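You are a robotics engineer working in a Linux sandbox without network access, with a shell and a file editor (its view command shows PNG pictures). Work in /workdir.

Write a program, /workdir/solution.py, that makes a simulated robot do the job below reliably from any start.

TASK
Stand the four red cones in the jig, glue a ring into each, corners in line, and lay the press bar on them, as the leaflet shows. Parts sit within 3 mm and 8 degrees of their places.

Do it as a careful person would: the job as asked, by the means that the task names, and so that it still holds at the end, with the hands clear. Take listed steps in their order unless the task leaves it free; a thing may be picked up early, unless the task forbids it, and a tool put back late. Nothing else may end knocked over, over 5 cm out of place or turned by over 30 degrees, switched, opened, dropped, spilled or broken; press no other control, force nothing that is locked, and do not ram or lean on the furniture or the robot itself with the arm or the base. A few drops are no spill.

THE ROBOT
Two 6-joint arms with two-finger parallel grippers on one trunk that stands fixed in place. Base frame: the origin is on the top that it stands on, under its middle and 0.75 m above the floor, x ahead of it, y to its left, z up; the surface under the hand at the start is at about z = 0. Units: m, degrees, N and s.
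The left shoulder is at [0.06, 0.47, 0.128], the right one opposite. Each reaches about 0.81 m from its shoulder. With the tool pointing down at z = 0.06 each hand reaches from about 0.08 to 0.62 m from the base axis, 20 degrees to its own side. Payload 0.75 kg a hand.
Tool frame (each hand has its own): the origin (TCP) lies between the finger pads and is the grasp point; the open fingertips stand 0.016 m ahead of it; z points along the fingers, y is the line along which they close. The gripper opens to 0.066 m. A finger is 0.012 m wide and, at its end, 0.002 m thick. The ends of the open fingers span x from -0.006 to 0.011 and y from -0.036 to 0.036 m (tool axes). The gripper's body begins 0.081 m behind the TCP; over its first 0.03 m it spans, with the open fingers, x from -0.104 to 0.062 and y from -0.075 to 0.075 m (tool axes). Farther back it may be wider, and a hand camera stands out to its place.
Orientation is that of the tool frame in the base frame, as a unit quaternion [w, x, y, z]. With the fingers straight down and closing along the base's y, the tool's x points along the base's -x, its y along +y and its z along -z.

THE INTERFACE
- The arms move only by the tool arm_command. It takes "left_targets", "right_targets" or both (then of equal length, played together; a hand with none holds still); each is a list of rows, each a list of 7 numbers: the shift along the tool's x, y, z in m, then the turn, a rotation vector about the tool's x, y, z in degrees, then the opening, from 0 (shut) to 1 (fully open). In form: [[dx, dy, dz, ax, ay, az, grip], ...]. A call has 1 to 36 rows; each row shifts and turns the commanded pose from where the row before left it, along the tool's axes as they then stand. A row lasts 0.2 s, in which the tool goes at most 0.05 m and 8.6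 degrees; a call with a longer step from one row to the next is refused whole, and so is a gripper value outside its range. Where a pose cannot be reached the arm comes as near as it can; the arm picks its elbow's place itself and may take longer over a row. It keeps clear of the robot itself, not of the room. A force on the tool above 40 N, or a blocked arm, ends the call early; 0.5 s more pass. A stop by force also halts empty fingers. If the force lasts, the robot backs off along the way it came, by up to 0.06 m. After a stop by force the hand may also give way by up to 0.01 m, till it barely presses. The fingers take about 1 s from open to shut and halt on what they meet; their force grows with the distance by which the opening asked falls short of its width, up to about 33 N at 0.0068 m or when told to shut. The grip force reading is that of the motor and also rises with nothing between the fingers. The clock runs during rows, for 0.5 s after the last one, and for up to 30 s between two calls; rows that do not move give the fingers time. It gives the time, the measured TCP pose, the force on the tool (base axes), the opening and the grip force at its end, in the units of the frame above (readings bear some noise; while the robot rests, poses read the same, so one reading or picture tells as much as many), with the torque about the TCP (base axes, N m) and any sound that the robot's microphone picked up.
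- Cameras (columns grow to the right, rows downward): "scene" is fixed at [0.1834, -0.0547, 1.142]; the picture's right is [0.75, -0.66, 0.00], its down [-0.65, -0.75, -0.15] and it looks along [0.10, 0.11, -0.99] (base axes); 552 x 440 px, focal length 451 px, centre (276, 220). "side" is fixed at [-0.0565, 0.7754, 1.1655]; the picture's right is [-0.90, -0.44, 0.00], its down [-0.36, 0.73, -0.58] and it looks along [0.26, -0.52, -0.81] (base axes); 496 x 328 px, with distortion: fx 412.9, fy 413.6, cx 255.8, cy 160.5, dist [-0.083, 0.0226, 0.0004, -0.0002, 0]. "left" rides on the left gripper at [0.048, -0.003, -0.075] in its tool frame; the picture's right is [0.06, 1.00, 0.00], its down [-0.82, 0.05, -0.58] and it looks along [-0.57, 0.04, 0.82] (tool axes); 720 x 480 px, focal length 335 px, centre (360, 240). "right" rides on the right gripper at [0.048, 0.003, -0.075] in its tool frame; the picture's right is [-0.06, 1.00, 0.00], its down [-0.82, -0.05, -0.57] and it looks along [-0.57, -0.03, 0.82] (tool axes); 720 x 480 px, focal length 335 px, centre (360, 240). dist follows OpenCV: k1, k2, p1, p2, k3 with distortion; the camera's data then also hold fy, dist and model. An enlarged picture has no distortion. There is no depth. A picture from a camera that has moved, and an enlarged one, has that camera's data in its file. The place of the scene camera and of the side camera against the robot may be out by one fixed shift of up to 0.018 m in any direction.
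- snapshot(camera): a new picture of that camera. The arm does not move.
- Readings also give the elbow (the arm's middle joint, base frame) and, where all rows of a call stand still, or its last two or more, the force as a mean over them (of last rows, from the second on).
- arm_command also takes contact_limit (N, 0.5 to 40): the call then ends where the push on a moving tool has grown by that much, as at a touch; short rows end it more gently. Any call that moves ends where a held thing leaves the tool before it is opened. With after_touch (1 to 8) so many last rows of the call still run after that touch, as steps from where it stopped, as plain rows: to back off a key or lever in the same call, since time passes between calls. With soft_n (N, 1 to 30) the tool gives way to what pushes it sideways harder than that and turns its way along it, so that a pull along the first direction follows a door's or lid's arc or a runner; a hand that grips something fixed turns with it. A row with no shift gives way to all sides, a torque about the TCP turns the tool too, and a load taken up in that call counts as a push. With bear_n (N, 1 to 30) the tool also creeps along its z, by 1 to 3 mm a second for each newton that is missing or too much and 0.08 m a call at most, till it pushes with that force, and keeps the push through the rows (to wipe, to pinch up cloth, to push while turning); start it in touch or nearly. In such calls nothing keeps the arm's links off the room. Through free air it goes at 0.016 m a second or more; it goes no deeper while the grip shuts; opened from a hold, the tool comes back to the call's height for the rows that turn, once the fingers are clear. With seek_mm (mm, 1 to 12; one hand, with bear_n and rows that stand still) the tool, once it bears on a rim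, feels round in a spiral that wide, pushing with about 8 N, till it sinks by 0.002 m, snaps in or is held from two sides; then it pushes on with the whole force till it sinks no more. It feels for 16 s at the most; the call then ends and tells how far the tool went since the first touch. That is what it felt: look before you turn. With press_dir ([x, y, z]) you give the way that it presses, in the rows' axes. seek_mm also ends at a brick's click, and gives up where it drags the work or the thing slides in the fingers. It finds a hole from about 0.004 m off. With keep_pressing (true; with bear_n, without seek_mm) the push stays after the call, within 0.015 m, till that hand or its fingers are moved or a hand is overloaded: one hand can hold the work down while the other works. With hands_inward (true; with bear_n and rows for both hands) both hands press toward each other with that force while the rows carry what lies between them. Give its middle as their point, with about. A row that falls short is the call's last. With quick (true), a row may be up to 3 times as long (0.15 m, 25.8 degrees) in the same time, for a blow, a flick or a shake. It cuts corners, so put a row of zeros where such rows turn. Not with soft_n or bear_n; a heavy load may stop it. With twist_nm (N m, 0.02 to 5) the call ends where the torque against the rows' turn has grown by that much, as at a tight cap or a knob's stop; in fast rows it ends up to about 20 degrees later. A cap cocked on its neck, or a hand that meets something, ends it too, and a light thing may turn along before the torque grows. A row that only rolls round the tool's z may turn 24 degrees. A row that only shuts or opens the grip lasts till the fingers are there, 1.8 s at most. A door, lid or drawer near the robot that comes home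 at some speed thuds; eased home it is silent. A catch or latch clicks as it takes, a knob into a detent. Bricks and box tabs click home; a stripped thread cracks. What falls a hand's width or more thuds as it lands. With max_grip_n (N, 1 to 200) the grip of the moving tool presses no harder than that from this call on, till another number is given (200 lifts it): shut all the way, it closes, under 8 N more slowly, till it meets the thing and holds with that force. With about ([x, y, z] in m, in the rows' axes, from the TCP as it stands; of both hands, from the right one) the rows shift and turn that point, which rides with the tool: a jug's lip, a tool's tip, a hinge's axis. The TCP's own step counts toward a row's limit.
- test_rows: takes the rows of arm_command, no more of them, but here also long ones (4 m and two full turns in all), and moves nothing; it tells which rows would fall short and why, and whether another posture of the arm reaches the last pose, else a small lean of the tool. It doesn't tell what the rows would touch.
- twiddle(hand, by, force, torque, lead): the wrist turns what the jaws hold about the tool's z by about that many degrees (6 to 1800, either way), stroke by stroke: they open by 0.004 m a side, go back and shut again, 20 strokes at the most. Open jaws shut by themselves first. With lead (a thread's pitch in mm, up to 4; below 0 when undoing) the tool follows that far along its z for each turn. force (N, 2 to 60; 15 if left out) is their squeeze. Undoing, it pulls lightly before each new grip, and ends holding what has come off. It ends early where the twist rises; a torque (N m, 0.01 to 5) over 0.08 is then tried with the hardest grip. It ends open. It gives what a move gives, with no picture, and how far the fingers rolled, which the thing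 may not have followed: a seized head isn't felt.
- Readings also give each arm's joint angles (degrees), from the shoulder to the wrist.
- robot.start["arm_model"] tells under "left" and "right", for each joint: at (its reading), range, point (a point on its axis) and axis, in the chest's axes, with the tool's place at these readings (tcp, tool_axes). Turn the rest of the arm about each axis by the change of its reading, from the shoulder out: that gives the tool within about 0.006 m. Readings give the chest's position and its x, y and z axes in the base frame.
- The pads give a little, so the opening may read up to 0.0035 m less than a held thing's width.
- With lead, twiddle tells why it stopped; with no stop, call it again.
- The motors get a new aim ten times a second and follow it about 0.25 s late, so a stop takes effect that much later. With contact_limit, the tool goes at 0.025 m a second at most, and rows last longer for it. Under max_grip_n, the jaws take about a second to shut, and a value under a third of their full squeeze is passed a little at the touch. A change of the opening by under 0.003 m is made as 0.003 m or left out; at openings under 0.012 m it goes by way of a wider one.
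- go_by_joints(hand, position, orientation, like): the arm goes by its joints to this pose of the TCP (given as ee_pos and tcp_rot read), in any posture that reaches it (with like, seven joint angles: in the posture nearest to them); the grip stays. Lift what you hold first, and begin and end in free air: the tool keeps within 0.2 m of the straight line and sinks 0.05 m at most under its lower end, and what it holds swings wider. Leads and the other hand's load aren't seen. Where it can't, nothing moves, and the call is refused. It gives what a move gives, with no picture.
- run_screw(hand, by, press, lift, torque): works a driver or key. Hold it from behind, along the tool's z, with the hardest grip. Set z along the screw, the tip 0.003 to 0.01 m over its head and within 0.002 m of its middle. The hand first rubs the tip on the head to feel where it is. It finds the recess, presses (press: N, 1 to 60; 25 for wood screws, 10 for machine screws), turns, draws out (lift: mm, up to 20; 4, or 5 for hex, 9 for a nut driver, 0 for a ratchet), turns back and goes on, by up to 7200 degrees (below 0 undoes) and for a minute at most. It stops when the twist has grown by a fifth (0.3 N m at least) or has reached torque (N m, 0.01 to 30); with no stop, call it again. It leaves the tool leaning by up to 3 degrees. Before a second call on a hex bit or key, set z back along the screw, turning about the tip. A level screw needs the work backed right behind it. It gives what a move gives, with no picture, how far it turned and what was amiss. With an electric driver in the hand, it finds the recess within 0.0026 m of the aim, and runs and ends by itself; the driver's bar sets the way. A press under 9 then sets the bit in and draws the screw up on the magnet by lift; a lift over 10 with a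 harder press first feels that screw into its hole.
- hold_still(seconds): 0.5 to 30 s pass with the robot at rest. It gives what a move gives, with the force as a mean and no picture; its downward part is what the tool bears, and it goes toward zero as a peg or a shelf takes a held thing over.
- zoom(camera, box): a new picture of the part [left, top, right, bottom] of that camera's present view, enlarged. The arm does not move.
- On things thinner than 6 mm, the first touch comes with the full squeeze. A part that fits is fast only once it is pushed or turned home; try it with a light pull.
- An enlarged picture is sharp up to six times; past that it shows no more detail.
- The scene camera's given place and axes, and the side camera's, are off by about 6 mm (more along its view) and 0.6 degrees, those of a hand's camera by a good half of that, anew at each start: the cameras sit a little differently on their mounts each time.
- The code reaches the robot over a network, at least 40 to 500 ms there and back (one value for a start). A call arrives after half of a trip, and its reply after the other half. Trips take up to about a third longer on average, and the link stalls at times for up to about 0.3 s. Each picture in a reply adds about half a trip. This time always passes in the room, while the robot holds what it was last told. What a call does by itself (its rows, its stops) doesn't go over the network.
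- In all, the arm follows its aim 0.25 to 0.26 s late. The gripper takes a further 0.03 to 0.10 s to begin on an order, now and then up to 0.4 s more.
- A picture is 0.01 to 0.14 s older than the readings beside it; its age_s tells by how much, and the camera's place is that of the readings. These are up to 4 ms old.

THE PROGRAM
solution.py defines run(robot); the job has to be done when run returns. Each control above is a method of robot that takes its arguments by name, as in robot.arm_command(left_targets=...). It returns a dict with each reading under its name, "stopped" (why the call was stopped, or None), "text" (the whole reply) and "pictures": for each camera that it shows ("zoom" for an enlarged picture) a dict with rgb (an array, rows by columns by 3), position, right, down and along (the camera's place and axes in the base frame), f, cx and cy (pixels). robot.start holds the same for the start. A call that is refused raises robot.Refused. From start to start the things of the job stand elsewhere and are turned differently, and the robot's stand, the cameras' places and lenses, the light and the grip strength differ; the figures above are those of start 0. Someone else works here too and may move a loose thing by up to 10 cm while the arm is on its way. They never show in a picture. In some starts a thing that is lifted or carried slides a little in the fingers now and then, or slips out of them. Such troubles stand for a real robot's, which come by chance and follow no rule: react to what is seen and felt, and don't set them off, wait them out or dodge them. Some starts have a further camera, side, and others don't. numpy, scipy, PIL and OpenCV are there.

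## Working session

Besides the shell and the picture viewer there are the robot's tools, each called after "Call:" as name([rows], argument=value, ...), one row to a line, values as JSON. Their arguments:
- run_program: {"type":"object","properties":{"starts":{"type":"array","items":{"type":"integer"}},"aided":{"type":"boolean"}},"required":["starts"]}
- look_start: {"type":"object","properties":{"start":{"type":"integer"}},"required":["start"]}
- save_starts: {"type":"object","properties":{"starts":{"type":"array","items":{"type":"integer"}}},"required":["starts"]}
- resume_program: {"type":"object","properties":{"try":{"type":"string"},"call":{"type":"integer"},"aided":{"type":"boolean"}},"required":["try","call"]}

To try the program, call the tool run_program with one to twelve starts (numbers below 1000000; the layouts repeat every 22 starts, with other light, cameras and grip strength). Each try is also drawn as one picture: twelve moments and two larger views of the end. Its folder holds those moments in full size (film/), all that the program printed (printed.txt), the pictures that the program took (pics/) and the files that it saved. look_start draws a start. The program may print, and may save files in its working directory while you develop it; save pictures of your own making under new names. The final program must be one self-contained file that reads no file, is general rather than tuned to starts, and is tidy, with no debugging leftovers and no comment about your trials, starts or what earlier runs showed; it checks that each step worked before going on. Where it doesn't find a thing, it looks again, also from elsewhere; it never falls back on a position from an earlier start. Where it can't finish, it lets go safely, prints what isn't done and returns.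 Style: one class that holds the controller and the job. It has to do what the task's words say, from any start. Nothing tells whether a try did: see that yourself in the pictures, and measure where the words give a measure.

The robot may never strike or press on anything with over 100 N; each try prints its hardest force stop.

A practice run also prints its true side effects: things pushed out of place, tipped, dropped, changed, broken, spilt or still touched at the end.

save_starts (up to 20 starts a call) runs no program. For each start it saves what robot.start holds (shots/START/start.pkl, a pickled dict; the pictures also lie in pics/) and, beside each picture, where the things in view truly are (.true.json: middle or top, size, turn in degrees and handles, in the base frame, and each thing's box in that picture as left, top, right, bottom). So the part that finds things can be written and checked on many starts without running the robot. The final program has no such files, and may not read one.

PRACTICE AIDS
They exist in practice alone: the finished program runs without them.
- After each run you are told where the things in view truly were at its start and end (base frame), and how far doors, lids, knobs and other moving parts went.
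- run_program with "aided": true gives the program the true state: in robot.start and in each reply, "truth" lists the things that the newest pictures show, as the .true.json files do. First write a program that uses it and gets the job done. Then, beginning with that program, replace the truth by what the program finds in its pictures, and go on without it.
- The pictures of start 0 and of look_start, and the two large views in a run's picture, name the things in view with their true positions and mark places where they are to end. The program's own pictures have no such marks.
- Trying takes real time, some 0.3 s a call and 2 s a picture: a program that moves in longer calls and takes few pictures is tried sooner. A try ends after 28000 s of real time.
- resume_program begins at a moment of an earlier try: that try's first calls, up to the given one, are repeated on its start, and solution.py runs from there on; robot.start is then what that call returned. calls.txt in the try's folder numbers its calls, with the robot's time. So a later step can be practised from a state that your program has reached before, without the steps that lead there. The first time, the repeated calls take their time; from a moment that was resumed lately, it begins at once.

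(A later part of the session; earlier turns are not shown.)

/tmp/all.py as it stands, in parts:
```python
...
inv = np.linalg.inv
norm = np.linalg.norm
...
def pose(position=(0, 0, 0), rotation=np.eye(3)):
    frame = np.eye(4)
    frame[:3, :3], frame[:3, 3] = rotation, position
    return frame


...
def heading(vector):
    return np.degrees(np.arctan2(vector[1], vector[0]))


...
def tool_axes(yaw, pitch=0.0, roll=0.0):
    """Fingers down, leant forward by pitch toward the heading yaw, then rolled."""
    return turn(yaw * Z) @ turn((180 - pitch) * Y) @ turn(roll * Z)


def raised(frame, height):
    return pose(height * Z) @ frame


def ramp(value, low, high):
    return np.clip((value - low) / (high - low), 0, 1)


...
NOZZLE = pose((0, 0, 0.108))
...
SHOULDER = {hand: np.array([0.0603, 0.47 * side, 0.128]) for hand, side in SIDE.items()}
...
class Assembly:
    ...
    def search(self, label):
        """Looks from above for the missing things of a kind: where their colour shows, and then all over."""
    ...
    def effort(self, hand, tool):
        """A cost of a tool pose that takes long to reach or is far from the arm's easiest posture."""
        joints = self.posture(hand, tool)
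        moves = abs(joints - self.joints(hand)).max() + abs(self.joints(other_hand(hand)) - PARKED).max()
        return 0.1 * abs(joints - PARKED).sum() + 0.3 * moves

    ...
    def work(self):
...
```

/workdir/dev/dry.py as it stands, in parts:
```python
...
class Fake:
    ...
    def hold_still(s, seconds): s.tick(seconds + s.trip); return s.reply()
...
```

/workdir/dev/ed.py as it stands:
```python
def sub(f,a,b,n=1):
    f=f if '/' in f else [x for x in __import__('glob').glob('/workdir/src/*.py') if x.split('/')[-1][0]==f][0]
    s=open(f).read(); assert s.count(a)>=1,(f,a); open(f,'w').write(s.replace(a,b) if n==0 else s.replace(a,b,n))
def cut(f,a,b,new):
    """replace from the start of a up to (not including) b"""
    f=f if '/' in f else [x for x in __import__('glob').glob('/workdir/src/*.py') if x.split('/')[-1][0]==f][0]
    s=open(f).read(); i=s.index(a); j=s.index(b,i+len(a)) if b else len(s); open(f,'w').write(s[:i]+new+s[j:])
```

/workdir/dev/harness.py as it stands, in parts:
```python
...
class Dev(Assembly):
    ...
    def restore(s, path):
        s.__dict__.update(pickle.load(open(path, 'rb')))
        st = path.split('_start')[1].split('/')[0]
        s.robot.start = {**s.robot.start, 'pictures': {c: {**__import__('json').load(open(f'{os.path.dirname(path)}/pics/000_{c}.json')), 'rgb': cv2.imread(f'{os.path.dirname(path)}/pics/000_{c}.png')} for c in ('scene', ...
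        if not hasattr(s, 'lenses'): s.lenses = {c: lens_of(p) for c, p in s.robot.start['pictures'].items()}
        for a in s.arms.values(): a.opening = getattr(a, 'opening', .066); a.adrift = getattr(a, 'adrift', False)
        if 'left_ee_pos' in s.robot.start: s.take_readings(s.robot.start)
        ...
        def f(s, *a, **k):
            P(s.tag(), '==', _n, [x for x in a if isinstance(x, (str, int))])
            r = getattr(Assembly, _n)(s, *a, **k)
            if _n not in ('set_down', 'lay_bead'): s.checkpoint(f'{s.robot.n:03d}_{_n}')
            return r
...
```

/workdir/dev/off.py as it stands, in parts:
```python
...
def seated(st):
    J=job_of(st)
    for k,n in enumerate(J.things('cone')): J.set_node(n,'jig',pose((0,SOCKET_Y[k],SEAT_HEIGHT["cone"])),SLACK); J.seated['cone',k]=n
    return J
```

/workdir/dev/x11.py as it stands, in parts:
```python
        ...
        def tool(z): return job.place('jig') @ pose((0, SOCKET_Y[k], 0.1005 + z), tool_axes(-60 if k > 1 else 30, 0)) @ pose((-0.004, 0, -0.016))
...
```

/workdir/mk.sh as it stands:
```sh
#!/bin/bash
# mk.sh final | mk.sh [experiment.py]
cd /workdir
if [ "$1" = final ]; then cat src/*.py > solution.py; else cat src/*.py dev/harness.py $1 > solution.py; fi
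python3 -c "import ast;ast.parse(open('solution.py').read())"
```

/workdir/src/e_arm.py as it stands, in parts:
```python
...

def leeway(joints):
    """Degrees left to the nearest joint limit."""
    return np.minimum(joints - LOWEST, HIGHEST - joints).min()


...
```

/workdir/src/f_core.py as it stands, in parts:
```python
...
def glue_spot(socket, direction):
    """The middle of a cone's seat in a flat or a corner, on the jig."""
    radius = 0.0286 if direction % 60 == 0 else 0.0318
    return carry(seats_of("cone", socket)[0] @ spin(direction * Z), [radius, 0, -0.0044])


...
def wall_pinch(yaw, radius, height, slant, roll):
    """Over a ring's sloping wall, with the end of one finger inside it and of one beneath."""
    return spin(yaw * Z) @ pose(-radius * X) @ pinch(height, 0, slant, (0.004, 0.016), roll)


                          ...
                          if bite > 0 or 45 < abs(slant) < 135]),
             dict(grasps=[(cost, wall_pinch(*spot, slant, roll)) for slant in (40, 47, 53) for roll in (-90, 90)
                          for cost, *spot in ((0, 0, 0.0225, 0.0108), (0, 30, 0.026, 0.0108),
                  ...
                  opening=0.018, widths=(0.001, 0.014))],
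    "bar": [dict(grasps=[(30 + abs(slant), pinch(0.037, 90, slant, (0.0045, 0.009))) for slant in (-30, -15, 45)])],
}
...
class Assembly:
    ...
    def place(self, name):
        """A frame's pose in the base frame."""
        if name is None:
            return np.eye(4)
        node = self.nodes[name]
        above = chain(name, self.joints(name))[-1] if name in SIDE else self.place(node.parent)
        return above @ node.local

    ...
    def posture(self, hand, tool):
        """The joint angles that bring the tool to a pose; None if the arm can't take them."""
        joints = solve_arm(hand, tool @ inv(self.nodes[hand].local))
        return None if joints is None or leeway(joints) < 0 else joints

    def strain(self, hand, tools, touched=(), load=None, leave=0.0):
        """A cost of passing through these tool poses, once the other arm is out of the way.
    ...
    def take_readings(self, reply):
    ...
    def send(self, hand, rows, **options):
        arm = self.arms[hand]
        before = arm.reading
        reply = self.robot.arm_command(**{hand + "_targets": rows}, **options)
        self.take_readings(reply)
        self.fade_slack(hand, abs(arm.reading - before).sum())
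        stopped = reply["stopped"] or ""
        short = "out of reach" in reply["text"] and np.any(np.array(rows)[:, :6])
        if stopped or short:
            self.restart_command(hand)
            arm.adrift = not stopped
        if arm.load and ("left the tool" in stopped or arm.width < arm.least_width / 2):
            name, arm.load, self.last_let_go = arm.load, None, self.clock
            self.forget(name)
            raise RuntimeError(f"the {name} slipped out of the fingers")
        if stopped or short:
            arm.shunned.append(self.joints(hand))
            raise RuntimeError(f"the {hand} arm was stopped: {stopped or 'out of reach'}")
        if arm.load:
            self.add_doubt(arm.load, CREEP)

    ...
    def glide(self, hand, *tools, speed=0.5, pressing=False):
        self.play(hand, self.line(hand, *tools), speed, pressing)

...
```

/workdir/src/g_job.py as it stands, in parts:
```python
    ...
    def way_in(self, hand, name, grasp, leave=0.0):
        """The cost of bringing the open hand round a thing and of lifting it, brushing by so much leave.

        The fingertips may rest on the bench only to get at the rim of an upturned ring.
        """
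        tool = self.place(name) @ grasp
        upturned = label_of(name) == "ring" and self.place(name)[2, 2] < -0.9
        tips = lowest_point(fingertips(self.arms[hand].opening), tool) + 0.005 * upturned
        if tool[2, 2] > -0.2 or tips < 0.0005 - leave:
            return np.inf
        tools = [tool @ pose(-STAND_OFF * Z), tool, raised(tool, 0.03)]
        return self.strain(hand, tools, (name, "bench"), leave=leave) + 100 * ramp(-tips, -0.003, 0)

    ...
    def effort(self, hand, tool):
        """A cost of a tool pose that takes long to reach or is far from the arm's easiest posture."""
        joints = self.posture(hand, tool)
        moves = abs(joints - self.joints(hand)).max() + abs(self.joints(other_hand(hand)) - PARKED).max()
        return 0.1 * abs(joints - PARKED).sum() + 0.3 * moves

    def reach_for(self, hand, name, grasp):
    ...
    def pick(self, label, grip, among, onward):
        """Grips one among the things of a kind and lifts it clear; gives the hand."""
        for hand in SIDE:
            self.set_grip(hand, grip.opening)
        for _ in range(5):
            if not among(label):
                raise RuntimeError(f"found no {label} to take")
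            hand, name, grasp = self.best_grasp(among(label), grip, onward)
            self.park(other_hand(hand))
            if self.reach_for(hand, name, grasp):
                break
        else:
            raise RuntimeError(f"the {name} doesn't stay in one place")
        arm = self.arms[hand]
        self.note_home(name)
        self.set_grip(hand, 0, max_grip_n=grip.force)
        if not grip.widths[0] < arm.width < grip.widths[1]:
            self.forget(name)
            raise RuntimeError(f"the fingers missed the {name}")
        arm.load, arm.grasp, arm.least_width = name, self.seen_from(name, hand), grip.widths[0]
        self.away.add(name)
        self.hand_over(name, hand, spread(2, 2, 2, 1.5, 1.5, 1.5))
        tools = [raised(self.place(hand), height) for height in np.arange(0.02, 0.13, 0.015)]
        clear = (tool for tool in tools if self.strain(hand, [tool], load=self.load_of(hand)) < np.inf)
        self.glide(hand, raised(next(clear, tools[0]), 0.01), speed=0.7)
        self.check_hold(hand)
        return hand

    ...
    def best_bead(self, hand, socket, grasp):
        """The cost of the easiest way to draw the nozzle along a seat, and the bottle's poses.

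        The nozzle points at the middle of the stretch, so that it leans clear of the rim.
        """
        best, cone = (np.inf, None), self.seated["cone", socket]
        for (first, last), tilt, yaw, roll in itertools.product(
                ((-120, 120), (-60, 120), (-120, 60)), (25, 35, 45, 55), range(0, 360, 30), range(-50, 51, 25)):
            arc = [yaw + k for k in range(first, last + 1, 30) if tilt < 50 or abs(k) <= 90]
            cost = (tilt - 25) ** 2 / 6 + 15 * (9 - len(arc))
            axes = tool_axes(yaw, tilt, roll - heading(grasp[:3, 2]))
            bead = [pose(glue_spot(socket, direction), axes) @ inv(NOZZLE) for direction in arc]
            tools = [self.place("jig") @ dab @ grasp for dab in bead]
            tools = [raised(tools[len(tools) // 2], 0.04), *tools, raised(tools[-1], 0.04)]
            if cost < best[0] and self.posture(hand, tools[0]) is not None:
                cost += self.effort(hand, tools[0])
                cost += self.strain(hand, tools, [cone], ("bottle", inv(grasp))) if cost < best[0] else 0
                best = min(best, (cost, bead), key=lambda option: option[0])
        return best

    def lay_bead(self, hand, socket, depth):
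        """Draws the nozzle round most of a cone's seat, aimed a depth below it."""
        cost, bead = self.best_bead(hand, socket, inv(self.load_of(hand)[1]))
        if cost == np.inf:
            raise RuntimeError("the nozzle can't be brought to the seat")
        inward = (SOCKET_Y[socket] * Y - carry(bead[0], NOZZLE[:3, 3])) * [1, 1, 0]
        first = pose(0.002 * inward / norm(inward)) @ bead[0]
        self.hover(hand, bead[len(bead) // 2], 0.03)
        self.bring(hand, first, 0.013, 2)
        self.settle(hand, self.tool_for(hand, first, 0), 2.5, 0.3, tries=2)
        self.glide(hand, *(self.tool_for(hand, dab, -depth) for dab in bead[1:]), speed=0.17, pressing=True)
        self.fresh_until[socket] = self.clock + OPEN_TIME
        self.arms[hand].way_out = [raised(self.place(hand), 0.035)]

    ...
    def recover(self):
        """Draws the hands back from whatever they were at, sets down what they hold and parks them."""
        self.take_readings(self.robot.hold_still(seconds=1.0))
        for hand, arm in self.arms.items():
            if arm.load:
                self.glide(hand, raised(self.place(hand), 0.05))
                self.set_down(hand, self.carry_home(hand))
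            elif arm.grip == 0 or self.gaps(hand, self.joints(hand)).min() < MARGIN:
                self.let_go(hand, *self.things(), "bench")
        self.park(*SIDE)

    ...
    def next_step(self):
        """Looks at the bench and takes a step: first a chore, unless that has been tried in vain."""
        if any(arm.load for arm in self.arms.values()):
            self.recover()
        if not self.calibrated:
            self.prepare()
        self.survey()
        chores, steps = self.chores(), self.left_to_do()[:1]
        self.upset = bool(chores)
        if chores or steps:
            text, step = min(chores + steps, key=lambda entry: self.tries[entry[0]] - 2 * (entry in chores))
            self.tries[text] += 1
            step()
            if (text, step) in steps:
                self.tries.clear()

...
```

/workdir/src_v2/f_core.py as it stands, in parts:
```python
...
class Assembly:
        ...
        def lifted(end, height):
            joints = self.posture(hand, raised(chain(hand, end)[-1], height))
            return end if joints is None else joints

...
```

```bash
cd /workdir && cat > /tmp/e5.py <<'EOF'
exec(open('/workdir/dev/ed.py').read())
cut('f','''             dict(grasps=[(cost, wall_pinch''','''    "bar": [dict''','''             dict(grasps=[(cost, wall_pinch(*spot, slant, roll)) for slant in (40, 47, 54) for roll in (-90, 90)
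                          for cost, *spot in ((0, 0, 0.0225, 0.0108), (0, 30, 0.023, 0.01), (60, 30, 0.025, 0.0105))],
                  opening=0.017, widths=(0.005, 0.013), force=8)],
''')
cut('g','''        best, cone = (np.inf, None), self.seated["cone", socket]''','''    def lay_bead''','''        best, jig, cone = (np.inf, None), self.place("jig"), self.seated["cone", socket]
        spots = {direction: glue_spot(socket, direction) for direction in range(0, 360, 30)}
        for (first, last), tilt, yaw, roll in itertools.product(
                ((-120, 120), (-60, 120), (-120, 60)), (25, 35, 45, 55), spots, range(-50, 51, 25)):
            arc = [(yaw + k) % 360 for k in range(first, last + 1, 30) if tilt < 50 or abs(k) <= 90]
            cost = (tilt - 25) ** 2 / 6 + 15 * (9 - len(arc))
            if cost < best[0]:
                bottle = pose(rotation=tool_axes(yaw, tilt, roll - heading(grasp[:3, 2]))) @ inv(NOZZLE)
                bead = [pose(spots[direction]) @ bottle for direction in arc]
                tools = list(jig @ bead @ grasp)
                tools = [raised(tools[len(tools) // 2], 0.04), *tools, raised(tools[-1], 0.04)]
                cost += self.effort(hand, tools[0])
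            if cost < best[0]:
                cost += self.strain(hand, tools, [cone], ("bottle", inv(grasp)))
                best = min(best, (cost, bead), key=lambda option: option[0])
        return best

''')
sub('g','''        joints = self.posture(hand, tool)
        moves = abs''','''        joints = self.posture(hand, tool)
        if joints is None:
            return np.inf
        moves = abs''')
EOF
python3 /tmp/e5.py; cat > dev/x17.py <<'EOF'
def main(job):
    job.restore('/workdir/runs/046_start49/cp_312_recover.pkl')
    job.work()
EOF
./mk.sh dev/x17.py
```

```text
(no output)
```

Call:
resume_program(try="046_start49", call=312)

```text
start 49: the program ran to its end; ended at 867 s after 166 calls; force stops 0; side effects: none; picture: runs/054_start49/film.png
truly, at the start (base frame, m): red cone middle [0.27, 0.284, 0.018], turned 95.0 degrees; cream ring middle [0.442, -0.372, 0.008], turned -110.0 degrees; red cone middle [0.27, 0.396, 0.018], turned 86.0 degrees; cream ring middle [0.137, -0.335, 0.008], turned 98.0 degrees; red cone middle [0.4, 0.286, 0.018], turned 84.0 degrees; cream ring middle [0.255, -0.361, 0.008], turned -62.0 degrees; red cone middle [0.4, 0.394, 0.018], turned 93.0 degrees; cream ring middle [0.35, -0.548, 0.008], turned -20.0 degrees; press bar middle [0.421, -0.013, 0.024], turned -90.0 degrees; gel glue bottle middle [0.4, -0.274, 0.054], turned -92.0 degrees
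truly, at the end (base frame, m): red cone middle [0.283, 0.12, 0.067], turned 90.0 degrees; cream ring middle [0.283, 0.12, 0.109], turned -91.0 degrees; red cone middle [0.283, -0.08, 0.067], turned -30.0 degrees; cream ring middle [0.283, 0.021, 0.109], turned -88.0 degrees; red cone middle [0.283, 0.02, 0.067], turned -30.0 degrees; cream ring middle [0.283, -0.18, 0.109], turned 150.0 degrees; red cone middle [0.283, -0.18, 0.067], turned -30.0 degrees; cream ring middle [0.283, -0.079, 0.109], turned 31.0 degrees; press bar middle [0.283, -0.031, 0.142], turned -90.0 degrees; gel glue bottle middle [0.4, -0.268, 0.054], turned -86.0 degrees
Trouble: the right arm was stopped: out of reach
Trouble: the right arm was stopped: out of reach
Trouble: the right arm was stopped: out of reach
Trouble: the ring 3 slipped out of the fingers
Trouble: neither hand has a way to take the ring 3
```

```bash
cd /workdir && ./lg 054_start49 200 | grep -E "grasp|TROUBLE|== |FOUND|grip right 0 |AGE" | head -70
```

```text
[2 571s] == put_back ['ring', 0]
[2 571s] == pick ['ring']
[2 571s] grasp right ring 3 [172.18 -406.05 -0.] head 178 slant 45 on thing 45 at 19 tips 7 cpu 1.0
[9 583s] grip right 0 {'max_grip_n': 12} 0.0571 11.6
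[10 584s] !! TROUBLE the right arm was stopped: out of reach
[10 584s] == recover []
[12 586s] !! TROUBLE the right arm was stopped: out of reach
[12 586s] == recover []
[14 589s] !! TROUBLE the right arm was stopped: out of reach
[14 589s] == recover []
[18 594s] == set_down ['right']
[19 598s] !! TROUBLE the ring 3 slipped out of the fingers
[22 602s] == search ['ring']
[26 606s] FOUND ring 3 [328.91 -192.29 16.8] on jig [45.78 -165.26 16.82] tilt 25 head -178 rest False
[26 606s] == put_back ['ring', 1]
[26 606s] == pick ['ring']
[28 620s] grasp right ring 3 [332.32 -192.16 9.56] head 96 slant 48 on thing 54 at 19 tips -1 cpu 1.8
[34 633s] == search ['ring']
[38 637s] FOUND ring 3 [388.8 -153.53 29.36] on jig [105.96 -126.89 29.21] tilt 83 head -178 rest False
[38 637s] !! TROUBLE neither hand has a way to take the ring 3
[38 637s] == recover []
[43 648s] == search ['ring']
[47 653s] FOUND ring 3 [488.56 -134.5 37.94] on jig [205.88 -108.52 37.54] tilt 44 head 71 rest False
[47 653s] == put_back ['ring', 2]
[47 653s] == pick ['ring']
[49 663s] grasp right ring 3 [486.73 -139.73 32.17] head -35 slant 19 on thing 42 at 27 tips 27 cpu 1.4
[55 674s] == search ['ring']
[59 678s] FOUND ring 3 [364.71 -117.72 9.35] on jig [82.08 -90.94 9.23] tilt 179 head 23 rest False
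[59 678s] grasp right ring 3 [364.56 -117.78 17.35] head 164 slant 29 on thing 150 at 5 tips -3 cpu 1.0
[68 698s] grip right 0 {'max_grip_n': 12} 0.057 10.3
[72 708s] == set_down ['right']
[77 718s] == search ['ring']
[81 722s] FOUND ring 3 [237.6 -330.1 8.01] on jig [-46.41 -302.4 8.4] tilt 0 head -87 rest True
[81 722s] == glue_ring [0]
[81 722s] grasp right ring 3 [237.6 -330.1 0.01] head 20 slant 0 on thing 0 at 25 tips 9 cpu 0.8
[81 722s] == pick ['bottle']
[81 722s] grasp right bottle [404.26 -263.63 0.] head 89 slant 68 on thing 68 at 48 tips 34 cpu 17.3
[88 758s] grip right 0 {'max_grip_n': 19} 0.0207 17.6
[90 760s] == lay_bead ['right', 0]
[103 786s] == set_down ['right']
[105 792s] == pick ['ring']
[105 792s] grasp right ring 3 [237.5 -330.04 0.01] head 140 slant 15 on thing 15 at 27 tips 9 cpu 1.2
[112 802s] grip right 0 {'max_grip_n': 12} 0.057 11.4
[114 804s] AGE s0 24.0 needed 6
[120 814s] AGE s0 34.6 needed 0
[125 818s] == lay_bar []
[125 818s] == pick ['bar']
[127 825s] grasp right bar [420.52 -8.75 0.01] head 90 slant 16 on thing 16 at 47 tips 29 cpu 0.1
[137 836s] grip right 0 {'max_grip_n': 200} 0.0217 29.9
[164 860s] == recover []
```

```bash
cd /workdir && ./lg 054_start49 200 | grep -v "CHECK\|offsets\|route\|fit scene" | sed -n 18,100p; ls runs/054_start49/*right.jpg | head -20
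```

```text
[16 592s] r q [13. -4. 134. 11. 93. 12.] dq [-0. -8.3 -3. -0.1 11.1 2.1] e [0.08 -0.78 -0.38 0.08 0.54 0.32] flip [0 0 0 0 0 0] mm [1.2 0.8 3.8] w 56.6
[16 592s] AT ring 3 [-106.98 -225.01 -25.36] rot [-0.27 -1.31 27.01] miss 4.5 F [0.2, -1.4, -4.2]
[16 592s] rest right ring 3 c9 [0. 0. 0. 0. -0. 0.] cpu 0.0
[17 594s] r q [17. 17. 117. 13. 90. 13.] dq [4.3 20.9 -17.3 2.2 -2.5 1.5] e [-0.1 0.07 0.37 -0.17 0.02 0.15] flip [0 1 0 1 -1 0] mm [-2. -1.6 -0.9] w 56.6
[18 594s] MISS right camera ring 3
[18 594s] rest right ring 3 c10 [0. 0. 0. 0. -0. 0.] cpu 0.0
[18 594s] == set_down ['right']
 STOP stopped in row 4 (right hand): the held thing left the tool; the commanded pose is now the measured one | time_s: 598.5 / left_ee_pos: [0.2974, 0.4651, 0.3824] / left_tcp_rot: [0.088, 0.035, 0.9
[19 598s] FORGET ring 3
[19 598s] !! TROUBLE the ring 3 slipped out of the fingers
[21 602s] r q [-0. -22. 82. 0. 112. 0.] dq [-17.4 -43.6 -35. -12.9 27.1 -11.7] e [-0.25 -0.22 0.19 0.32 0.36 0.1] flip [0 0 0 0 0 0] mm [-2.4 0. -0.2] w 45.4
[22 602s] == search ['ring']
[24 602s] LOOK [262. -244. 15.]
[25 606s] r q [24. 2. 96. 20. 97. 54.] dq [24.4 23.9 13.3 19.9 -14.7 54.1] e [0.17 0.3 0.18 -0.62 -0.56 -0.45] flip [1 1 1 1 -1 1] mm [1.6 -0.4 -3.6] w 45.4
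[26 606s] MISS right camera jig
[26 606s] TUMBLE ring [322. -196.] ['0.59/27/0.21/t57', '0.62/26/0.20/t25', '0.73/27/0.19/t29', '0.60/27/0.17/t32'] cpu 7.6
[26 606s] fit right ring 3 sh 0.64 n 27 odd 0 d [-0.1 -0. -0.2 0. -0.1 -0.] local 
[26 606s] MISS scene camera ring 3
[26 606s] FOUND ring 3 [328.91 -192.29 16.8] on jig [45.78 -165.26 16.82] tilt 25 head -178 rest False
[26 606s] == put_back ['ring', 1]
[26 606s] == pick ['ring']
[27 619s] grip left 0.017 {} 0.0169 0.1
[28 620s] grip right 0.017 {} 0.0454 9.6
[28 620s] rest right ring 3 c432 [0. 0. 30. 0. -0. 0.] cpu 0.1
[28 620s] rest right ring 3 c134 [0. 0. 0. 0. -0. 0.] cpu 0.0
[28 620s] rest right ring 3 c425 [-0. 0. -30. 0. -0. 0.] cpu 0.0
[28 620s] rest right ring 3 c432 [-0. 0. -30. 0. -0. 0.] cpu 0.1
[28 620s] rest right ring 3 c284 [0. 0. -15. 0. -0. 0.] cpu 0.0
[28 620s] rest right ring 3 c384 [-0. 0. -30. 0. -0. 0.] cpu 0.1
[28 620s] rest right ring 3 c128 [0. 0. 0. 0. -0. 0.] cpu 0.0
[28 620s] rest right ring 3 c428 [-0. 0. -30. 0. -0. 0.] cpu 0.1
[28 620s] rest right ring 3 c595 [-0. 0. -45. 0. -0. 0.] cpu 0.1
[28 620s] rest right ring 3 c424 [0. 0. 30. 0. -0. 0.] cpu 0.1
[28 620s] rest right ring 3 c424 [-0. 0. -30. 0. -0. 0.] cpu 0.1
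[28 620s] rest right ring 3 c279 [0. 0. -15. 0. -0. 0.] cpu 0.0
[28 620s] rest right ring 3 c382 [-0. 0. -30. 0. -0. 0.] cpu 0.0
[28 620s] rest right ring 3 c613 [-0. 0. -45. 0. -0. 0.] cpu 0.1
[28 620s] rest right ring 3 c585 [-0. 0. -45. 0. -0. 0.] cpu 0.1
[28 620s] rest right ring 3 c668 [0. 0. 105. 0. -0. 0.] cpu 0.2
[28 620s] rest right ring 3 c601 [0. 0. 105. 0. -0. 0.] cpu 0.1
[28 620s] grasp right ring 3 [332.32 -192.16 9.56] head 96 slant 48 on thing 54 at 19 tips -1 cpu 1.8
[29 626s] r q [8. 5. 127. 58. 62. -64.] dq [-16.1 2.5 32. 38.1 -35.7 -118.8] e [-0.06 0.05 -0.66 0.24 0.34 0.52] flip [-1 0 0 0 0 -1] mm [3.3 1. 3.3] w 45.2
[30 626s] MISS right camera jig
[30 626s] MISS right camera ring 3
[30 626s] FORGET ring 3
[33 633s] r q [-0. -23. 83. 0. 112. -0.] dq [-8.3 -26.6 -45.5 -57.9 50.4 64.3] e [-0.29 -0.63 0.57 0.37 -0.07 -0.37] flip [0 -1 -1 -1 1 1] mm [-3. 0. -0.3] w 45.1
[34 633s] == search ['ring']
[36 633s] LOOK [406. -264. 15.]
[37 637s] r q [31. -5. 81. -1. 94. 1.] dq [31.3 16.9 -0.2 -0.5 -18.6 1.3] e [0.46 0.86 -0.86 -0.61 0.62 0.05] flip [1 1 0 0 -1 0] mm [1.7 1.9 -0.8] w 45.1
[38 637s] fit right jig sh 0.92 n 106 odd 0 d [-0.1 0. -0. 0.1 -0.4 -0.3] local 
[38 637s] TUMBLE ring [406. -148.] ['0.68/28/0.21/t83', '0.62/24/0.22/t87'] cpu 6.4
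[38 637s] fit right ring 3 sh 0.68 n 28 odd 0 d [0.1 0.1 -0.4 -0.3 -0.6 -0.] local 
[38 637s] MISS scene camera ring 3
[38 637s] FOUND ring 3 [388.8 -153.53 29.36] on jig [105.96 -126.89 29.21] tilt 83 head -178 rest False
[38 637s] !! TROUBLE neither hand has a way to take the ring 3
[38 637s] == recover []
[40 648s] r q [-1. -23. 83. 1. 112. -0.] dq [-31.4 -17.3 0.7 0.7 18.2 -1.] e [-0.74 -0.96 0.68 0.68 -0.29 -0.35] flip [-1 -1 1 1 1 -1] mm [-3.8 -0.8 0.6] w 45.1
[41 648s] MISS scene camera ring 3
[42 648s] MISS scene camera ring 3
[42 648s] FORGET ring 3
[43 648s] == search ['ring']
[45 648s] LOOK [402. -264. 15.]
[46 653s] r q [39. -3. 80. -7. 96. 38.] dq [39. 19.4 -2.7 -6.9 -16. 37.6] e [0.51 0.64 -0.01 -0.49 0.13 0.27] flip [1 1 -1 -1 -1 1] mm [0.3 2.3 -3.8] w 45.1
[47 653s] TUMBLE ring [458. -168.] ['0.78/29/0.27/t44', '0.71/25/0.24/t55'] cpu 5.9
[47 653s] fit right ring 3 sh 0.78 n 29 odd 0 d [-0.2 0.1 0.1 0.1 -0. 0.] local 
[47 653s] FOUND ring 3 [488.56 -134.5 37.94] on jig [205.88 -108.52 37.54] tilt 44 head 71 rest False
[47 653s] == put_back ['ring', 2]
[47 653s] == pick ['ring']
[48 662s] grip left 0.066 {} 0.0657 0.0
[49 663s] grip right 0.066 {} 0.0659 0.0
[49 663s] rest right ring 3 c214 [0. 0. 0. 0. -0. 0.] cpu 0.0
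[49 663s] rest right ring 3 c317 [0. 0. 0. 0. -0. 0.] cpu 0.1
[49 663s] rest right ring 3 c615 [-0. 0. -45. 0. -0. 0.] cpu 0.1
[49 663s] rest left ring 3 c3516 [-10. 0. 0. 0. 145. 3.] cpu 0.1
[49 663s] rest left ring 3 c3517 [-10. 0. 0. 0. 145. 3.] cpu 0.1
[49 663s] grasp right ring 3 [486.73 -139.73 32.17] head -35 slant 19 on thing 42 at 27 tips 27 cpu 1.4
[50 667s] r q [48. 39. 53. -19. 86. -0.] dq [9.3 41.4 -26.3 -12.4 -10.2 -38.1] e [0.04 0.38 -0.38 -0.02 0.24 0.11] flip [0 0 0 0 0 -1] mm [0.1 0.6 -1.5] w 65.9
[51 667s] MISS right camera ring 3
[51 667s] FORGET ring 3
[54 674s] r q [-1. -23. 82. 1. 112. -0.] dq [-48.3 -61.1 29. 19.2 25.9 0.4] e [-0.69 -1.1 0.2 0.55 -0.5 -0.12] flip [-1 -1 1 1 1 1] mm [-3.3 -0.9 3.6] w 65.9
[55 674s] == search ['ring']
[57 674s] LOOK [362. -120. 15.]
[58 678s] r q [54. 6. 91. -5. 75. 24.] dq [53.9 28.6 7.9 -4.6 -36.3 24.] e [0.76 0.28 0.76 -1. -0.22 0.05] flip [1 1 0 -1 -1 0] mm [-2.8 -0.1 -6.] w 65.9
runs/054_start49/o004_right.jpg
runs/054_start49/o006_right.jpg
runs/054_start49/o008_right.jpg
runs/054_start49/o018_right.jpg
runs/054_start49/o026_right.jpg
runs/054_start49/o030_right.jpg
runs/054_start49/o038_right.jpg
runs/054_start49/o047_right.jpg
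runs/054_start49/o051_right.jpg
runs/054_start49/o059_right.jpg
runs/054_start49/o061_right.jpg
runs/054_start49/o063_right.jpg
runs/054_start49/o066_right.jpg
runs/054_start49/o070_right.jpg
runs/054_start49/o072_right.jpg
runs/054_start49/o081_right.jpg
runs/054_start49/o083_right.jpg
runs/054_start49/o085_right.jpg
runs/054_start49/o087_right.jpg
runs/054_start49/o090_right.jpg
```

```bash
cd /workdir && cat > dev/sheet.py <<'EOF'
import cv2,numpy as np,sys,glob
d=sys.argv[1]; fs=[(glob.glob(f'runs/{d}/o{int(k):03d}_*')+glob.glob(f'runs/{d}/pics/{int(k)-1:03d}_*.png'))[0] for k in sys.argv[2:]]
cols=2 if len(fs)<=4 else 3; W,H=(720,480) if cols==2 else (540,360)
ims=[cv2.putText(cv2.resize(cv2.imread(f),(W,H)),f.split('/')[-1],(5,20),0,.6,(255,0,255),2) for f in fs]
while len(ims)%cols: ims.append(0*ims[0])
cv2.imwrite('v/a.png',np.vstack([np.hstack(ims[i:i+cols]) for i in range(0,len(ims),cols)]))
EOF
python3 dev/sheet.py 054_start49 8 18 26 38 47 59
```

```text
(no output)
```

View /workdir/v/a.png

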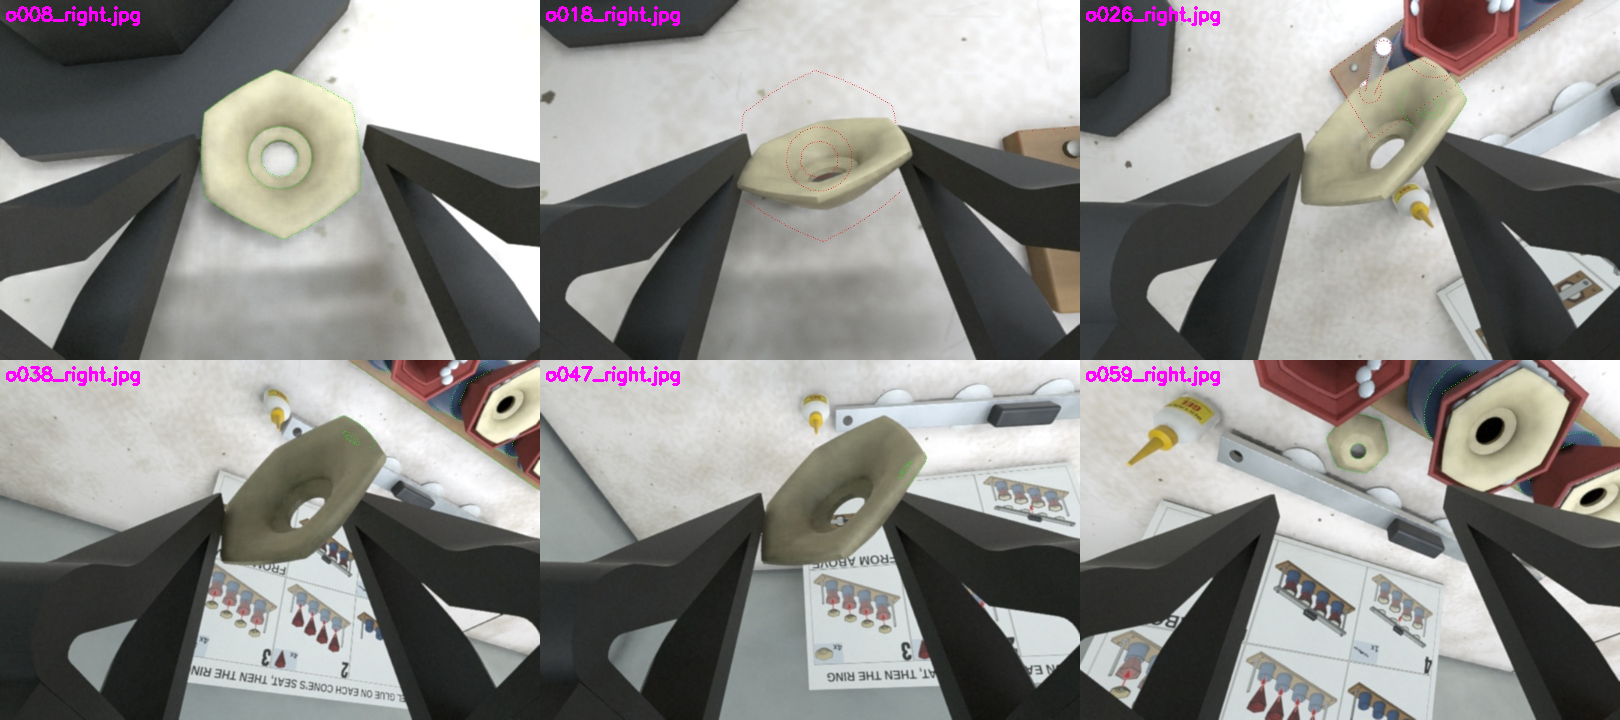

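```bash
cd /workdir && for f in $(grep -l "left the tool" runs/0[345]*/log.txt); do python3 - $f <<'EOF'
import sys,re
L=open(sys.argv[1]).read().split('\n')
for i,l in enumerate(L):
    if 'left the tool' in l and 'STOP' in l:
        nxt=[x for x in L[i+1:i+8] if re.search(r'grip (left|right)| w \d|TROUBLE',x)][:2]
        prev=[x for x in L[max(0,i-40):i] if '==' in x][-1:]
        print(sys.argv[1][5:16], re.findall(r'gripper_width: ([\d.]+)',l), [re.sub(r'\s+',' ',x)[-45:] for x in prev+nxt])
EOF
done | tail -40
```

```text
032_start12 ['0.0', '0.0209'] ["[86 684s] == pick ['bar']", 'l; the commanded pose is now the measured one', 'l; the commanded pose is now the measured one']
035_start12 ['0.0', '0.0205'] []
038_start1/ ['0.0661', '0.0086'] ["[147 219s] == put_back ['right']", 'l; the commanded pose is now the measured one', 'l; the commanded pose is now the measured one']
038_start11 ['0.0659', '0.0148'] ['l; the commanded pose is now the measured one', 'l; the commanded pose is now the measured one']
038_start11 ['0.0659', '0.0'] ["[354 548s] == pick ['bottle']", 'l; the commanded pose is now the measured one', ' flip [0 0 0 0 0 0] mm [-1.4 -0.6 -0.5] w 0.0']
039_start11 ['0.0659', '0.0'] ["[270 447s] == lay_bead ['right', 0]", 'TROUBLE the bottle slipped out of the fingers', '[284 482s] grip right 0.066 {} 0.0659 0.1']
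039_start12 ['0.0657', '0.0'] ["[301 456s] == lay_bead ['right', 0]", 'TROUBLE the bottle slipped out of the fingers', '[315 492s] grip right 0.066 {} 0.0659 0.1']
039_start20 ['0.0659', '0.0309'] ["[275 458s] == pick ['ring']", 'TROUBLE the ring 1 slipped out of the fingers', '[287 480s] grip right 0.066 {} 0.0659 0.0']
041_start11 ['0.0655', '0.0'] ["[215 341s] == lay_bead ['right', 1]", 'TROUBLE the bottle slipped out of the fingers', '[228 372s] grip right 0.066 {} 0.0659 0.1']
041_start28 ['0.066', '0.0138'] ["[137 196s] == lay_bead ['right', 3]", 'TROUBLE the bottle slipped out of the fingers', '[150 229s] grip right 0.066 {} 0.066 0.0']
041_start30 ['0.0324', '0.066'] ["[29 31s] == pick ['cone']", 'TROUBLE the cone 1 slipped out of the fingers', '[43 50s] grip left 0.066 {} 0.066 0.1']
043_start2/ ['0.066', '0.0338'] ["[371 686s] == pick ['ring']", 'TROUBLE the ring 4 slipped out of the fingers', '[384 717s] grip right 0.066 {} 0.0655 0.2']
044_start28 ['0.0356', '0.0'] ["[305 535s] == pick ['bar']", '!! TROUBLE the bar slipped out of the fingers', '[318 556s] grip right 0.036 {} 0.036 0.0']
044_start31 ['0.066', '0.0333'] ["[157 280s] == pick ['ring']", 'TROUBLE the ring 2 slipped out of the fingers', '[169 307s] grip right 0.066 {} 0.066 0.1']
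044_start33 ['0.0659', '0.0295'] ["[175 281s] == pick ['ring']", 'TROUBLE the ring 1 slipped out of the fingers', '[187 301s] grip right 0.066 {} 0.066 0.0']
044_start37 ['0.0135', '0.066'] ["[308 665s] == pick ['cone']", 'TROUBLE the cone 1 slipped out of the fingers', '[320 695s] grip left 0.066 {} 0.0658 0.0']
044_start37 ['0.0015', '0.066'] ["[416 869s] == pick ['cone']", 'TROUBLE the cone 4 slipped out of the fingers', '[429 911s] grip left 0.066 {} 0.066 0.0']
044_start37 ['0.066', '0.0'] ["[450 945s] == pick ['cone']", 'TROUBLE the cone 4 slipped out of the fingers', '[463 993s] grip right 0.066 {} 0.0655 0.1']
052_start43 ['0.0178', '0.0'] ["[24 547s] == pick ['ring']", 'TROUBLE the ring 2 slipped out of the fingers', '[37 570s] grip right 0.018 {} 0.0178 0.1']
053_start0/ ['0.0179', '0.0'] ["[103 141s] == pick ['ring']", 'TROUBLE the ring 1 slipped out of the fingers', '[113 159s] grip right 0.018 {} 0.0179 0.1']
053_start1/ ['0.0182', '0.0'] ["[193 245s] == pick ['ring']", 'TROUBLE the ring 2 slipped out of the fingers', '[204 261s] grip right 0.018 {} 0.018 0.0']
053_start3/ ['0.0183', '0.0'] ["[54 64s] == pick ['ring']", 'TROUBLE the ring 4 slipped out of the fingers', '[65 80s] grip right 0.018 {} 0.0181 0.2']
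054_start49 ['0.0659', '0.0454'] ["[18 594s] == set_down ['right']", 'TROUBLE the ring 3 slipped out of the fingers']
```

```bash
cd /workdir && cat > /tmp/e6.py <<'EOF'
exec(open('/workdir/dev/ed.py').read())
sub('e','''def leeway(joints):''','''def lifted(hand, tool, height):
    """A tool pose higher than another, and farther out if that is close beside the arm's base."""
    outward = (tool[:3, 3] - SHOULDER[hand]) * [1, 1, 0]
    return pose(height * (Z + ramp(-norm(outward), -0.16, -0.135) * outward / norm(outward))) @ tool


def leeway(joints):''')
sub('g','''tool, raised(tool, 0.03)]
        return self.strain(hand, tools, (name, "bench"), leave''','''tool, lifted(hand, tool, 0.03)]
        return self.strain(hand, tools, (name, "bench"), leave''')
sub('g','''tools = [raised(self.place(hand), height) for height in np.arange(0.02''','''tools = [lifted(hand, self.place(hand), height) for height in np.arange(0.02''')
sub('g','''self.glide(hand, raised(self.place(hand), 0.05))
                self.set_down''','''self.glide(hand, lifted(hand, self.place(hand), 0.05))
                self.set_down''')
sub('g','''if any(arm.load for arm in self.arms.values()):''','''if any(arm.grip == 0 for arm in self.arms.values()):''')
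sub('f','''        if arm.load and ("left the tool" in stopped or arm.width < arm.least_width / 2):''','''        if "left the tool" in stopped:  # it may only have turned, as the fingers will show once they rest
            self.take_readings(self.robot.hold_still(seconds=1.0))
        if arm.load and arm.width < arm.least_width / 2:''')
EOF
python3 /tmp/e6.py; ./mk.sh dev/x17.py; ./lg 046_start42 190 | grep -E "bottle" | grep -vE "rest |bead|AT " | head -60
```

```text
[19 7s] spot scene bottle [458. -360.] 0.70 51 m 0.22
[19 7s] fit scene bottle sh 0.70 n 51 odd 0 d [-0. 0. 0.6 1.2 -0.8 -0.1] local 
[26 37s] fit right bottle sh 0.69 n 59 odd 1 d [-0.1 -0. -3.2 0.2 -1.4 -0.9] local 
[28 43s] fit right bottle sh 0.76 n 59 odd 0 d [0. 0. 0.3 0.1 -0.3 0.1] local 
[31 48s] fit scene bottle sh 0.72 n 29 odd 0 d [-0. -0. -0. -0. -0.1 -0.] local 
[53 84s] fit scene bottle sh 0.68 n 27 odd 0 d [-0. -0. -0.1 -0. -0.2 -0.] local 
[73 126s] fit scene bottle sh 0.65 n 26 odd 0 d [-0. -0. -0. -0. -0.3 -0.] local 
[92 167s] fit scene bottle sh 0.65 n 26 odd 0 d [-0. 0. 0. 0.1 -0.3 -0.] local 
[111 205s] fit scene bottle sh 0.65 n 26 odd 0 d [0. -0. -0.1 0.1 -0.1 -0.] local 
[111 205s] == pick ['bottle']
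[111 205s] grasp right bottle [448.07 -338.86 0.01] head 89 slant 68 on thing 68 at 48 tips 34 cpu 16.8
[114 238s] fit right bottle sh 0.82 n 112 odd 64 d [0.2 0.1 62.5 1.8 -4.7 0.3] local 
[116 241s] fit right bottle sh 0.80 n 128 odd 2 d [0.3 0.3 0.7 -0.1 0.2 0.3] local 
[118 243s] fit right bottle sh 0.76 n 157 odd 12 d [0.4 0. 2.9 6. 4.4 0.2] local 
[122 251s] fit right bottle sh 0.54 n 88 odd 2 d [-0.2 0.4 3. -0.5 -0.2 -0.3] local [-134.6 -32.3 89.8 43.6 -1.2 20.2] 
[124 262s] fit right bottle sh 0.78 n 131 odd 6 d [-0.4 1.4 2.4 -0.6 -0.5 -0.1] local [-137.3 -29.7 89. 43.4 -1. 21.1] 
[125 262s] MISS scene camera bottle
[128 269s] fit right bottle sh 0.79 n 134 odd 0 d [-0.1 -0.1 0.4 -0.4 -0.1 -0.2] local [-137.5 -29.4 89.4 43.4 -1.1 21.6] 
[129 269s] MISS scene camera bottle
[134 289s] fit right bottle sh 0.66 n 111 odd 1 d [0.1 -0.2 0.1 -0.2 -0. -0.3] local [-137.3 -29.3 89.6 43.5 -1.2 21.9] 
[137 301s] fit right bottle sh 0.73 n 121 odd 1 d [0.4 -0.1 0.1 -0.3 0. -0.1] local [-137. -28.9 89.7 43.5 -1.3 22.2] 
[138 301s] MISS scene camera bottle
[140 306s] fit right bottle sh 0.74 n 120 odd 0 d [0.1 -0.2 0.1 -0.2 0. -0.1] local [-136.8 -28.7 89.9 43.4 -1.5 22.4] 
[147 324s] fit right bottle sh 0.62 n 101 odd 1 d [-0.3 -0.3 0.2 -0.1 -0.1 -0.1] local [-136.9 -28.8 90.4 43.4 -1.4 22.6] 
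[152 336s] fit scene bottle sh 0.60 n 24 odd 0 d [0. 0. -0. 2. 0.7 0.1] local 
[152 336s] == pick ['bottle']
[152 336s] grasp right bottle [444.77 -338.86 0.] head 100 slant 68 on thing 68 at 48 tips 34 cpu 17.6
[154 362s] fit right bottle sh 0.71 n 96 odd 4 d [-0.2 -0.2 4.5 -1.3 -2.8 0.4] local 
[156 365s] fit right bottle sh 0.83 n 133 odd 15 d [0.3 0.2 12. -0.8 0.6 0.7] local 
[158 369s] fit right bottle sh 0.80 n 165 odd 2 d [0. 0.1 0.6 0.5 0.2 -1.] local 
[161 374s] fit right bottle sh 0.72 n 122 odd 0 d [-0.2 1.2 0.2 0.1 0.5 0.] local [-143.2 -17.6 94.3 44.3 -0.7 18.7] 
[163 383s] fit right bottle sh 0.78 n 135 odd 0 d [0. 0.1 0.3 0.1 0.2 -0.] local [-143.3 -17.3 94.3 44.3 -0.8 18.6] 
[166 388s] fit right bottle sh 0.85 n 147 odd 0 d [0.1 -0.1 0.3 0.1 0.1 0.] local [-143.4 -16.9 94.5 44.4 -0.8 18.4] 
[172 404s] fit right bottle sh 0.74 n 135 odd 56 d [-1.4 6.4 1.3 0.1 -0. -0.9] local [-149.7 -15.8 86.9 45.2 -0.8 18.7] 
[199 446s] MISS scene camera bottle
[200 446s] fit scene bottle sh 0.77 n 61 odd 0 d [0. 0. 0.3 1.5 2.4 0.1] local 
[200 446s] == pick ['bottle']
[200 446s] grasp right bottle [444.74 -342.66 0.01] head 66 slant 68 on thing 68 at 48 tips 34 cpu 14.4
[202 472s] fit right bottle sh 0.84 n 103 odd 4 d [-0. -0. -1.1 -0.5 -2.9 -0.3] local 
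[204 476s] fit right bottle sh 0.78 n 124 odd 1 d [0.1 -0.1 1.4 0.2 -0.3 -0.4] local 
[206 479s] fit right bottle sh 0.74 n 145 odd 0 d [0. -0. 0.6 -0.1 -0.1 0.] local 
[209 484s] fit right bottle sh 0.80 n 133 odd 2 d [-0.4 -1.2 1.3 0.9 0.6 -1.5] local [147. -1.9 -101. 44.4 -0.2 19.] 
[211 494s] fit right bottle sh 0.68 n 114 odd 1 d [0.1 0.4 -0. 0.1 -0. 0.] local [147.4 -2. -100.6 44.4 -0.2 18.9] 
[212 494s] fit scene bottle sh 0.62 n 35 odd 0 d [-0.2 -0.1 -0.1 1.1 -0.6 0.7] local [147.4 -1.8 -100.6 44.4 -0.2 18.3] 
[216 502s] fit right bottle sh 0.75 n 127 odd 0 d [0.1 0.3 0.2 0.1 0. -0.1] local [147.6 -2.2 -100.2 44.6 -0.2 18.3] 
[217 502s] fit scene bottle sh 0.74 n 43 odd 1 d [0. -0. 0.3 -0.9 -1.1 -0.6] local [147.5 -2.6 -100.1 44.6 -0.1 18.6] 
[222 522s] fit right bottle sh 0.81 n 139 odd 39 d [1.1 3.2 11.7 -5.2 0.4 2.5] local [144.8 -17.9 -92.2 40.3 -0.4 22.5] 
[245 562s] MISS scene camera bottle
[246 562s] fit scene bottle sh 0.80 n 61 odd 1 d [0. 0. -0.3 2.9 2. 0.1] local 
[246 562s] == pick ['bottle']
[246 562s] grasp right bottle [447.84 -341.28 0.01] head 77 slant 68 on thing 68 at 48 tips 34 cpu 14.1
[248 586s] fit right bottle sh 0.84 n 103 odd 3 d [-0.1 -0. 0. -0.9 -2.3 -0.1] local 
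[250 589s] fit right bottle sh 0.85 n 133 odd 0 d [-0.1 -0. 0.5 -0. -0.4 -0.1] local 
[253 593s] fit right bottle sh 0.85 n 168 odd 2 d [-0.1 -0.1 -2. 0.4 -0.5 -0.6] local 
[256 598s] fit right bottle sh 0.81 n 135 odd 3 d [-0.4 -0.4 -0.6 0.1 2.5 -0.1] local [-148.3 -4.9 101.1 46.2 0.8 19.7] 
[258 608s] fit right bottle sh 0.78 n 134 odd 2 d [0.3 0.2 0.4 -0. 0.2 0.] local [-148.5 -4.1 100.8 46.2 0.6 19.7] 
[259 608s] fit scene bottle sh 0.78 n 51 odd 1 d [0.2 0. -0.1 -0.6 0.7 -0.4] local [-148.5 -4.3 100.8 46.2 0.6 20.3] 
[262 614s] fit right bottle sh 0.78 n 141 odd 34 d [0.3 4.8 -1.6 -2.3 0.4 -1.1] local [-151.4 -6.1 93.8 46.3 0.1 22.8] 
[263 614s] fit scene bottle sh 0.82 n 59 odd 1 d [-0. 0. -0. 0.7 -0.8 0.3] local [-151.4 -6.1 93.7 46.3 0.2 22.] 
[265 619s] fit right bottle sh 0.77 n 139 odd 0 d [-0. -0. -0.3 -0.1 0. -0.1] local [-151.3 -6.5 93.7 46.3 0.1 22.1] 
```

Call:
resume_program(try="046_start49", call=312)

```text
start 49: the program ran to its end; ended at 733 s after 104 calls; force stops 0; side effects: none; picture: runs/055_start49/film.png
truly, at the start (base frame, m): red cone middle [0.27, 0.284, 0.018], turned 95.0 degrees; cream ring middle [0.442, -0.372, 0.008], turned -110.0 degrees; red cone middle [0.27, 0.396, 0.018], turned 86.0 degrees; cream ring middle [0.137, -0.335, 0.008], turned 98.0 degrees; red cone middle [0.4, 0.286, 0.018], turned 84.0 degrees; cream ring middle [0.255, -0.361, 0.008], turned -62.0 degrees; red cone middle [0.4, 0.394, 0.018], turned 93.0 degrees; cream ring middle [0.35, -0.548, 0.008], turned -20.0 degrees; press bar middle [0.421, -0.013, 0.024], turned -90.0 degrees; gel glue bottle middle [0.4, -0.274, 0.054], turned -92.0 degrees
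truly, at the end (base frame, m): red cone middle [0.283, 0.12, 0.067], turned 90.0 degrees; cream ring middle [0.283, 0.12, 0.109], turned -91.0 degrees; red cone middle [0.283, -0.08, 0.067], turned -30.0 degrees; cream ring middle [0.283, 0.021, 0.109], turned -88.0 degrees; red cone middle [0.283, 0.02, 0.067], turned -30.0 degrees; cream ring middle [0.283, -0.18, 0.109], turned -89.0 degrees; red cone middle [0.283, -0.18, 0.067], turned -30.0 degrees; cream ring middle [0.284, -0.079, 0.109], turned 32.0 degrees; press bar middle [0.284, -0.03, 0.142], turned -90.0 degrees; gel glue bottle middle [0.4, -0.269, 0.054], turned -88.0 degrees
```

```bash
cd /workdir && for s in 37 40 41 42 43 44 45 46 47 48 50; do echo "== $s: $(./lg 046_start$s 200 | grep -E 'grasp right bottle|max_grip_n.: 19' | head -8 | sed -E 's/.*head (-?[0-9]+) .*/h\1/; s/.*\} (0\.[0-9]+) .*/w\1/' | tr '\n' ' ') | $(./lg 046_start$s 200 | grep -E 'fit (right|scene) bottle' | awk '/local \[/{exit} {print}' | sed -E 's/.*fit (.)[a-z]* .* d \[[^ ]+ [^ ]+ ([^ ]+) .*/\1\2/' | tr '\n' ' ')"; done; python3 dev/sheet.py 046_start42 19 26 28 114 116 118
```

```text
== 37: h102 w0.0205 h100 w0.0208 h106 w0.0205 h92 w0.0208  | s3.7 r2.1 r0.6 s-0. s-0.1 s-0.1 s-0. s-0. r2.7 r0.3 r0.4 
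== 40: h77 w0.0202 h88 w0.0206 h80 w0.0207 h77 w0.0206  | s-2. r-6.7 r0.1 s-0.3 s-0.2 s-0.2 s-0.1 s-0.1 r0.7 r0.6 r0.7 
== 41: h94 w0.0211 h103 w0.0213 h101 w0.0208 h118 w0.0205  | s-0.3 r4. r-0.4 s0.1 s0.1 s0. s-0. s-0. r12.4 r-0.6 r-3.3 
== 42: h89 w0.0215 h100 w0.02 h66 w0.0208 h77 w0.0205  | s0.6 r-3.2 r0.3 s-0. s-0.1 s-0. s0. s-0.1 r62.5 r0.7 r2.9 
== 43: h88 w0.0205 h87 w0.0208 h88 w0.0205 h85 w0.0208  | s-1.7 r0.3 r-0.6 s0.1 s-0.6 s0. s0. s0. r0.8 r0.1 r-0.5 
== 44: h102 w0.0225 h126 h92 w0.0209 h82 w0.02 h82  | s3.8 r-0. r1.4 s0.1 s0.1 s0.1 s0.1 s0.2 r18.6 r7. r0.3 
== 45: h84 w0.0197 h80 w0.0204 h92 w0.0206 h85 w0.0202  | s-2.2 r-2. r-2. s0.1 s0.1 s0.2 s0.2 s0.1 s0.2 s0.1 r-0.4 r2.1 r-0.4 
== 46: h107 w0.0241 h108 w0.0201 h108 w0.0206 h114 w0.0202  | s1.7 r-15.9 r0.4 s0. s0. s0. s0. s0. r0.1 r0.4 r0.6 
== 47: h75 w0.0208 h91 w0.0205 h85 w0.0205 h86 w0.0205  | s0.6 r0.2 r0.3 s-0.1 s-0.2 s-0.2 s-0.2 s-0.1 r-2.7 r-0.2 r0.2 
== 48: h74 w0.0208 h93 w0.0232 h93 w0.0234 h59 w0.0202  | s3.7 r-17.8 r-0.9 s-0.3 s-0.3 s-0.2 s-0.2 s-0.2 r-68.8 r-2.1 r-0.4 
== 50: h36 h46 w0.0222 h43 w0.0211 h43 w0.0221 h31  | s3. s-0.4 s-0.1 s-0.1 s0.1 s0.2 r24.5 r11.4 r0.7 r0.5 
```

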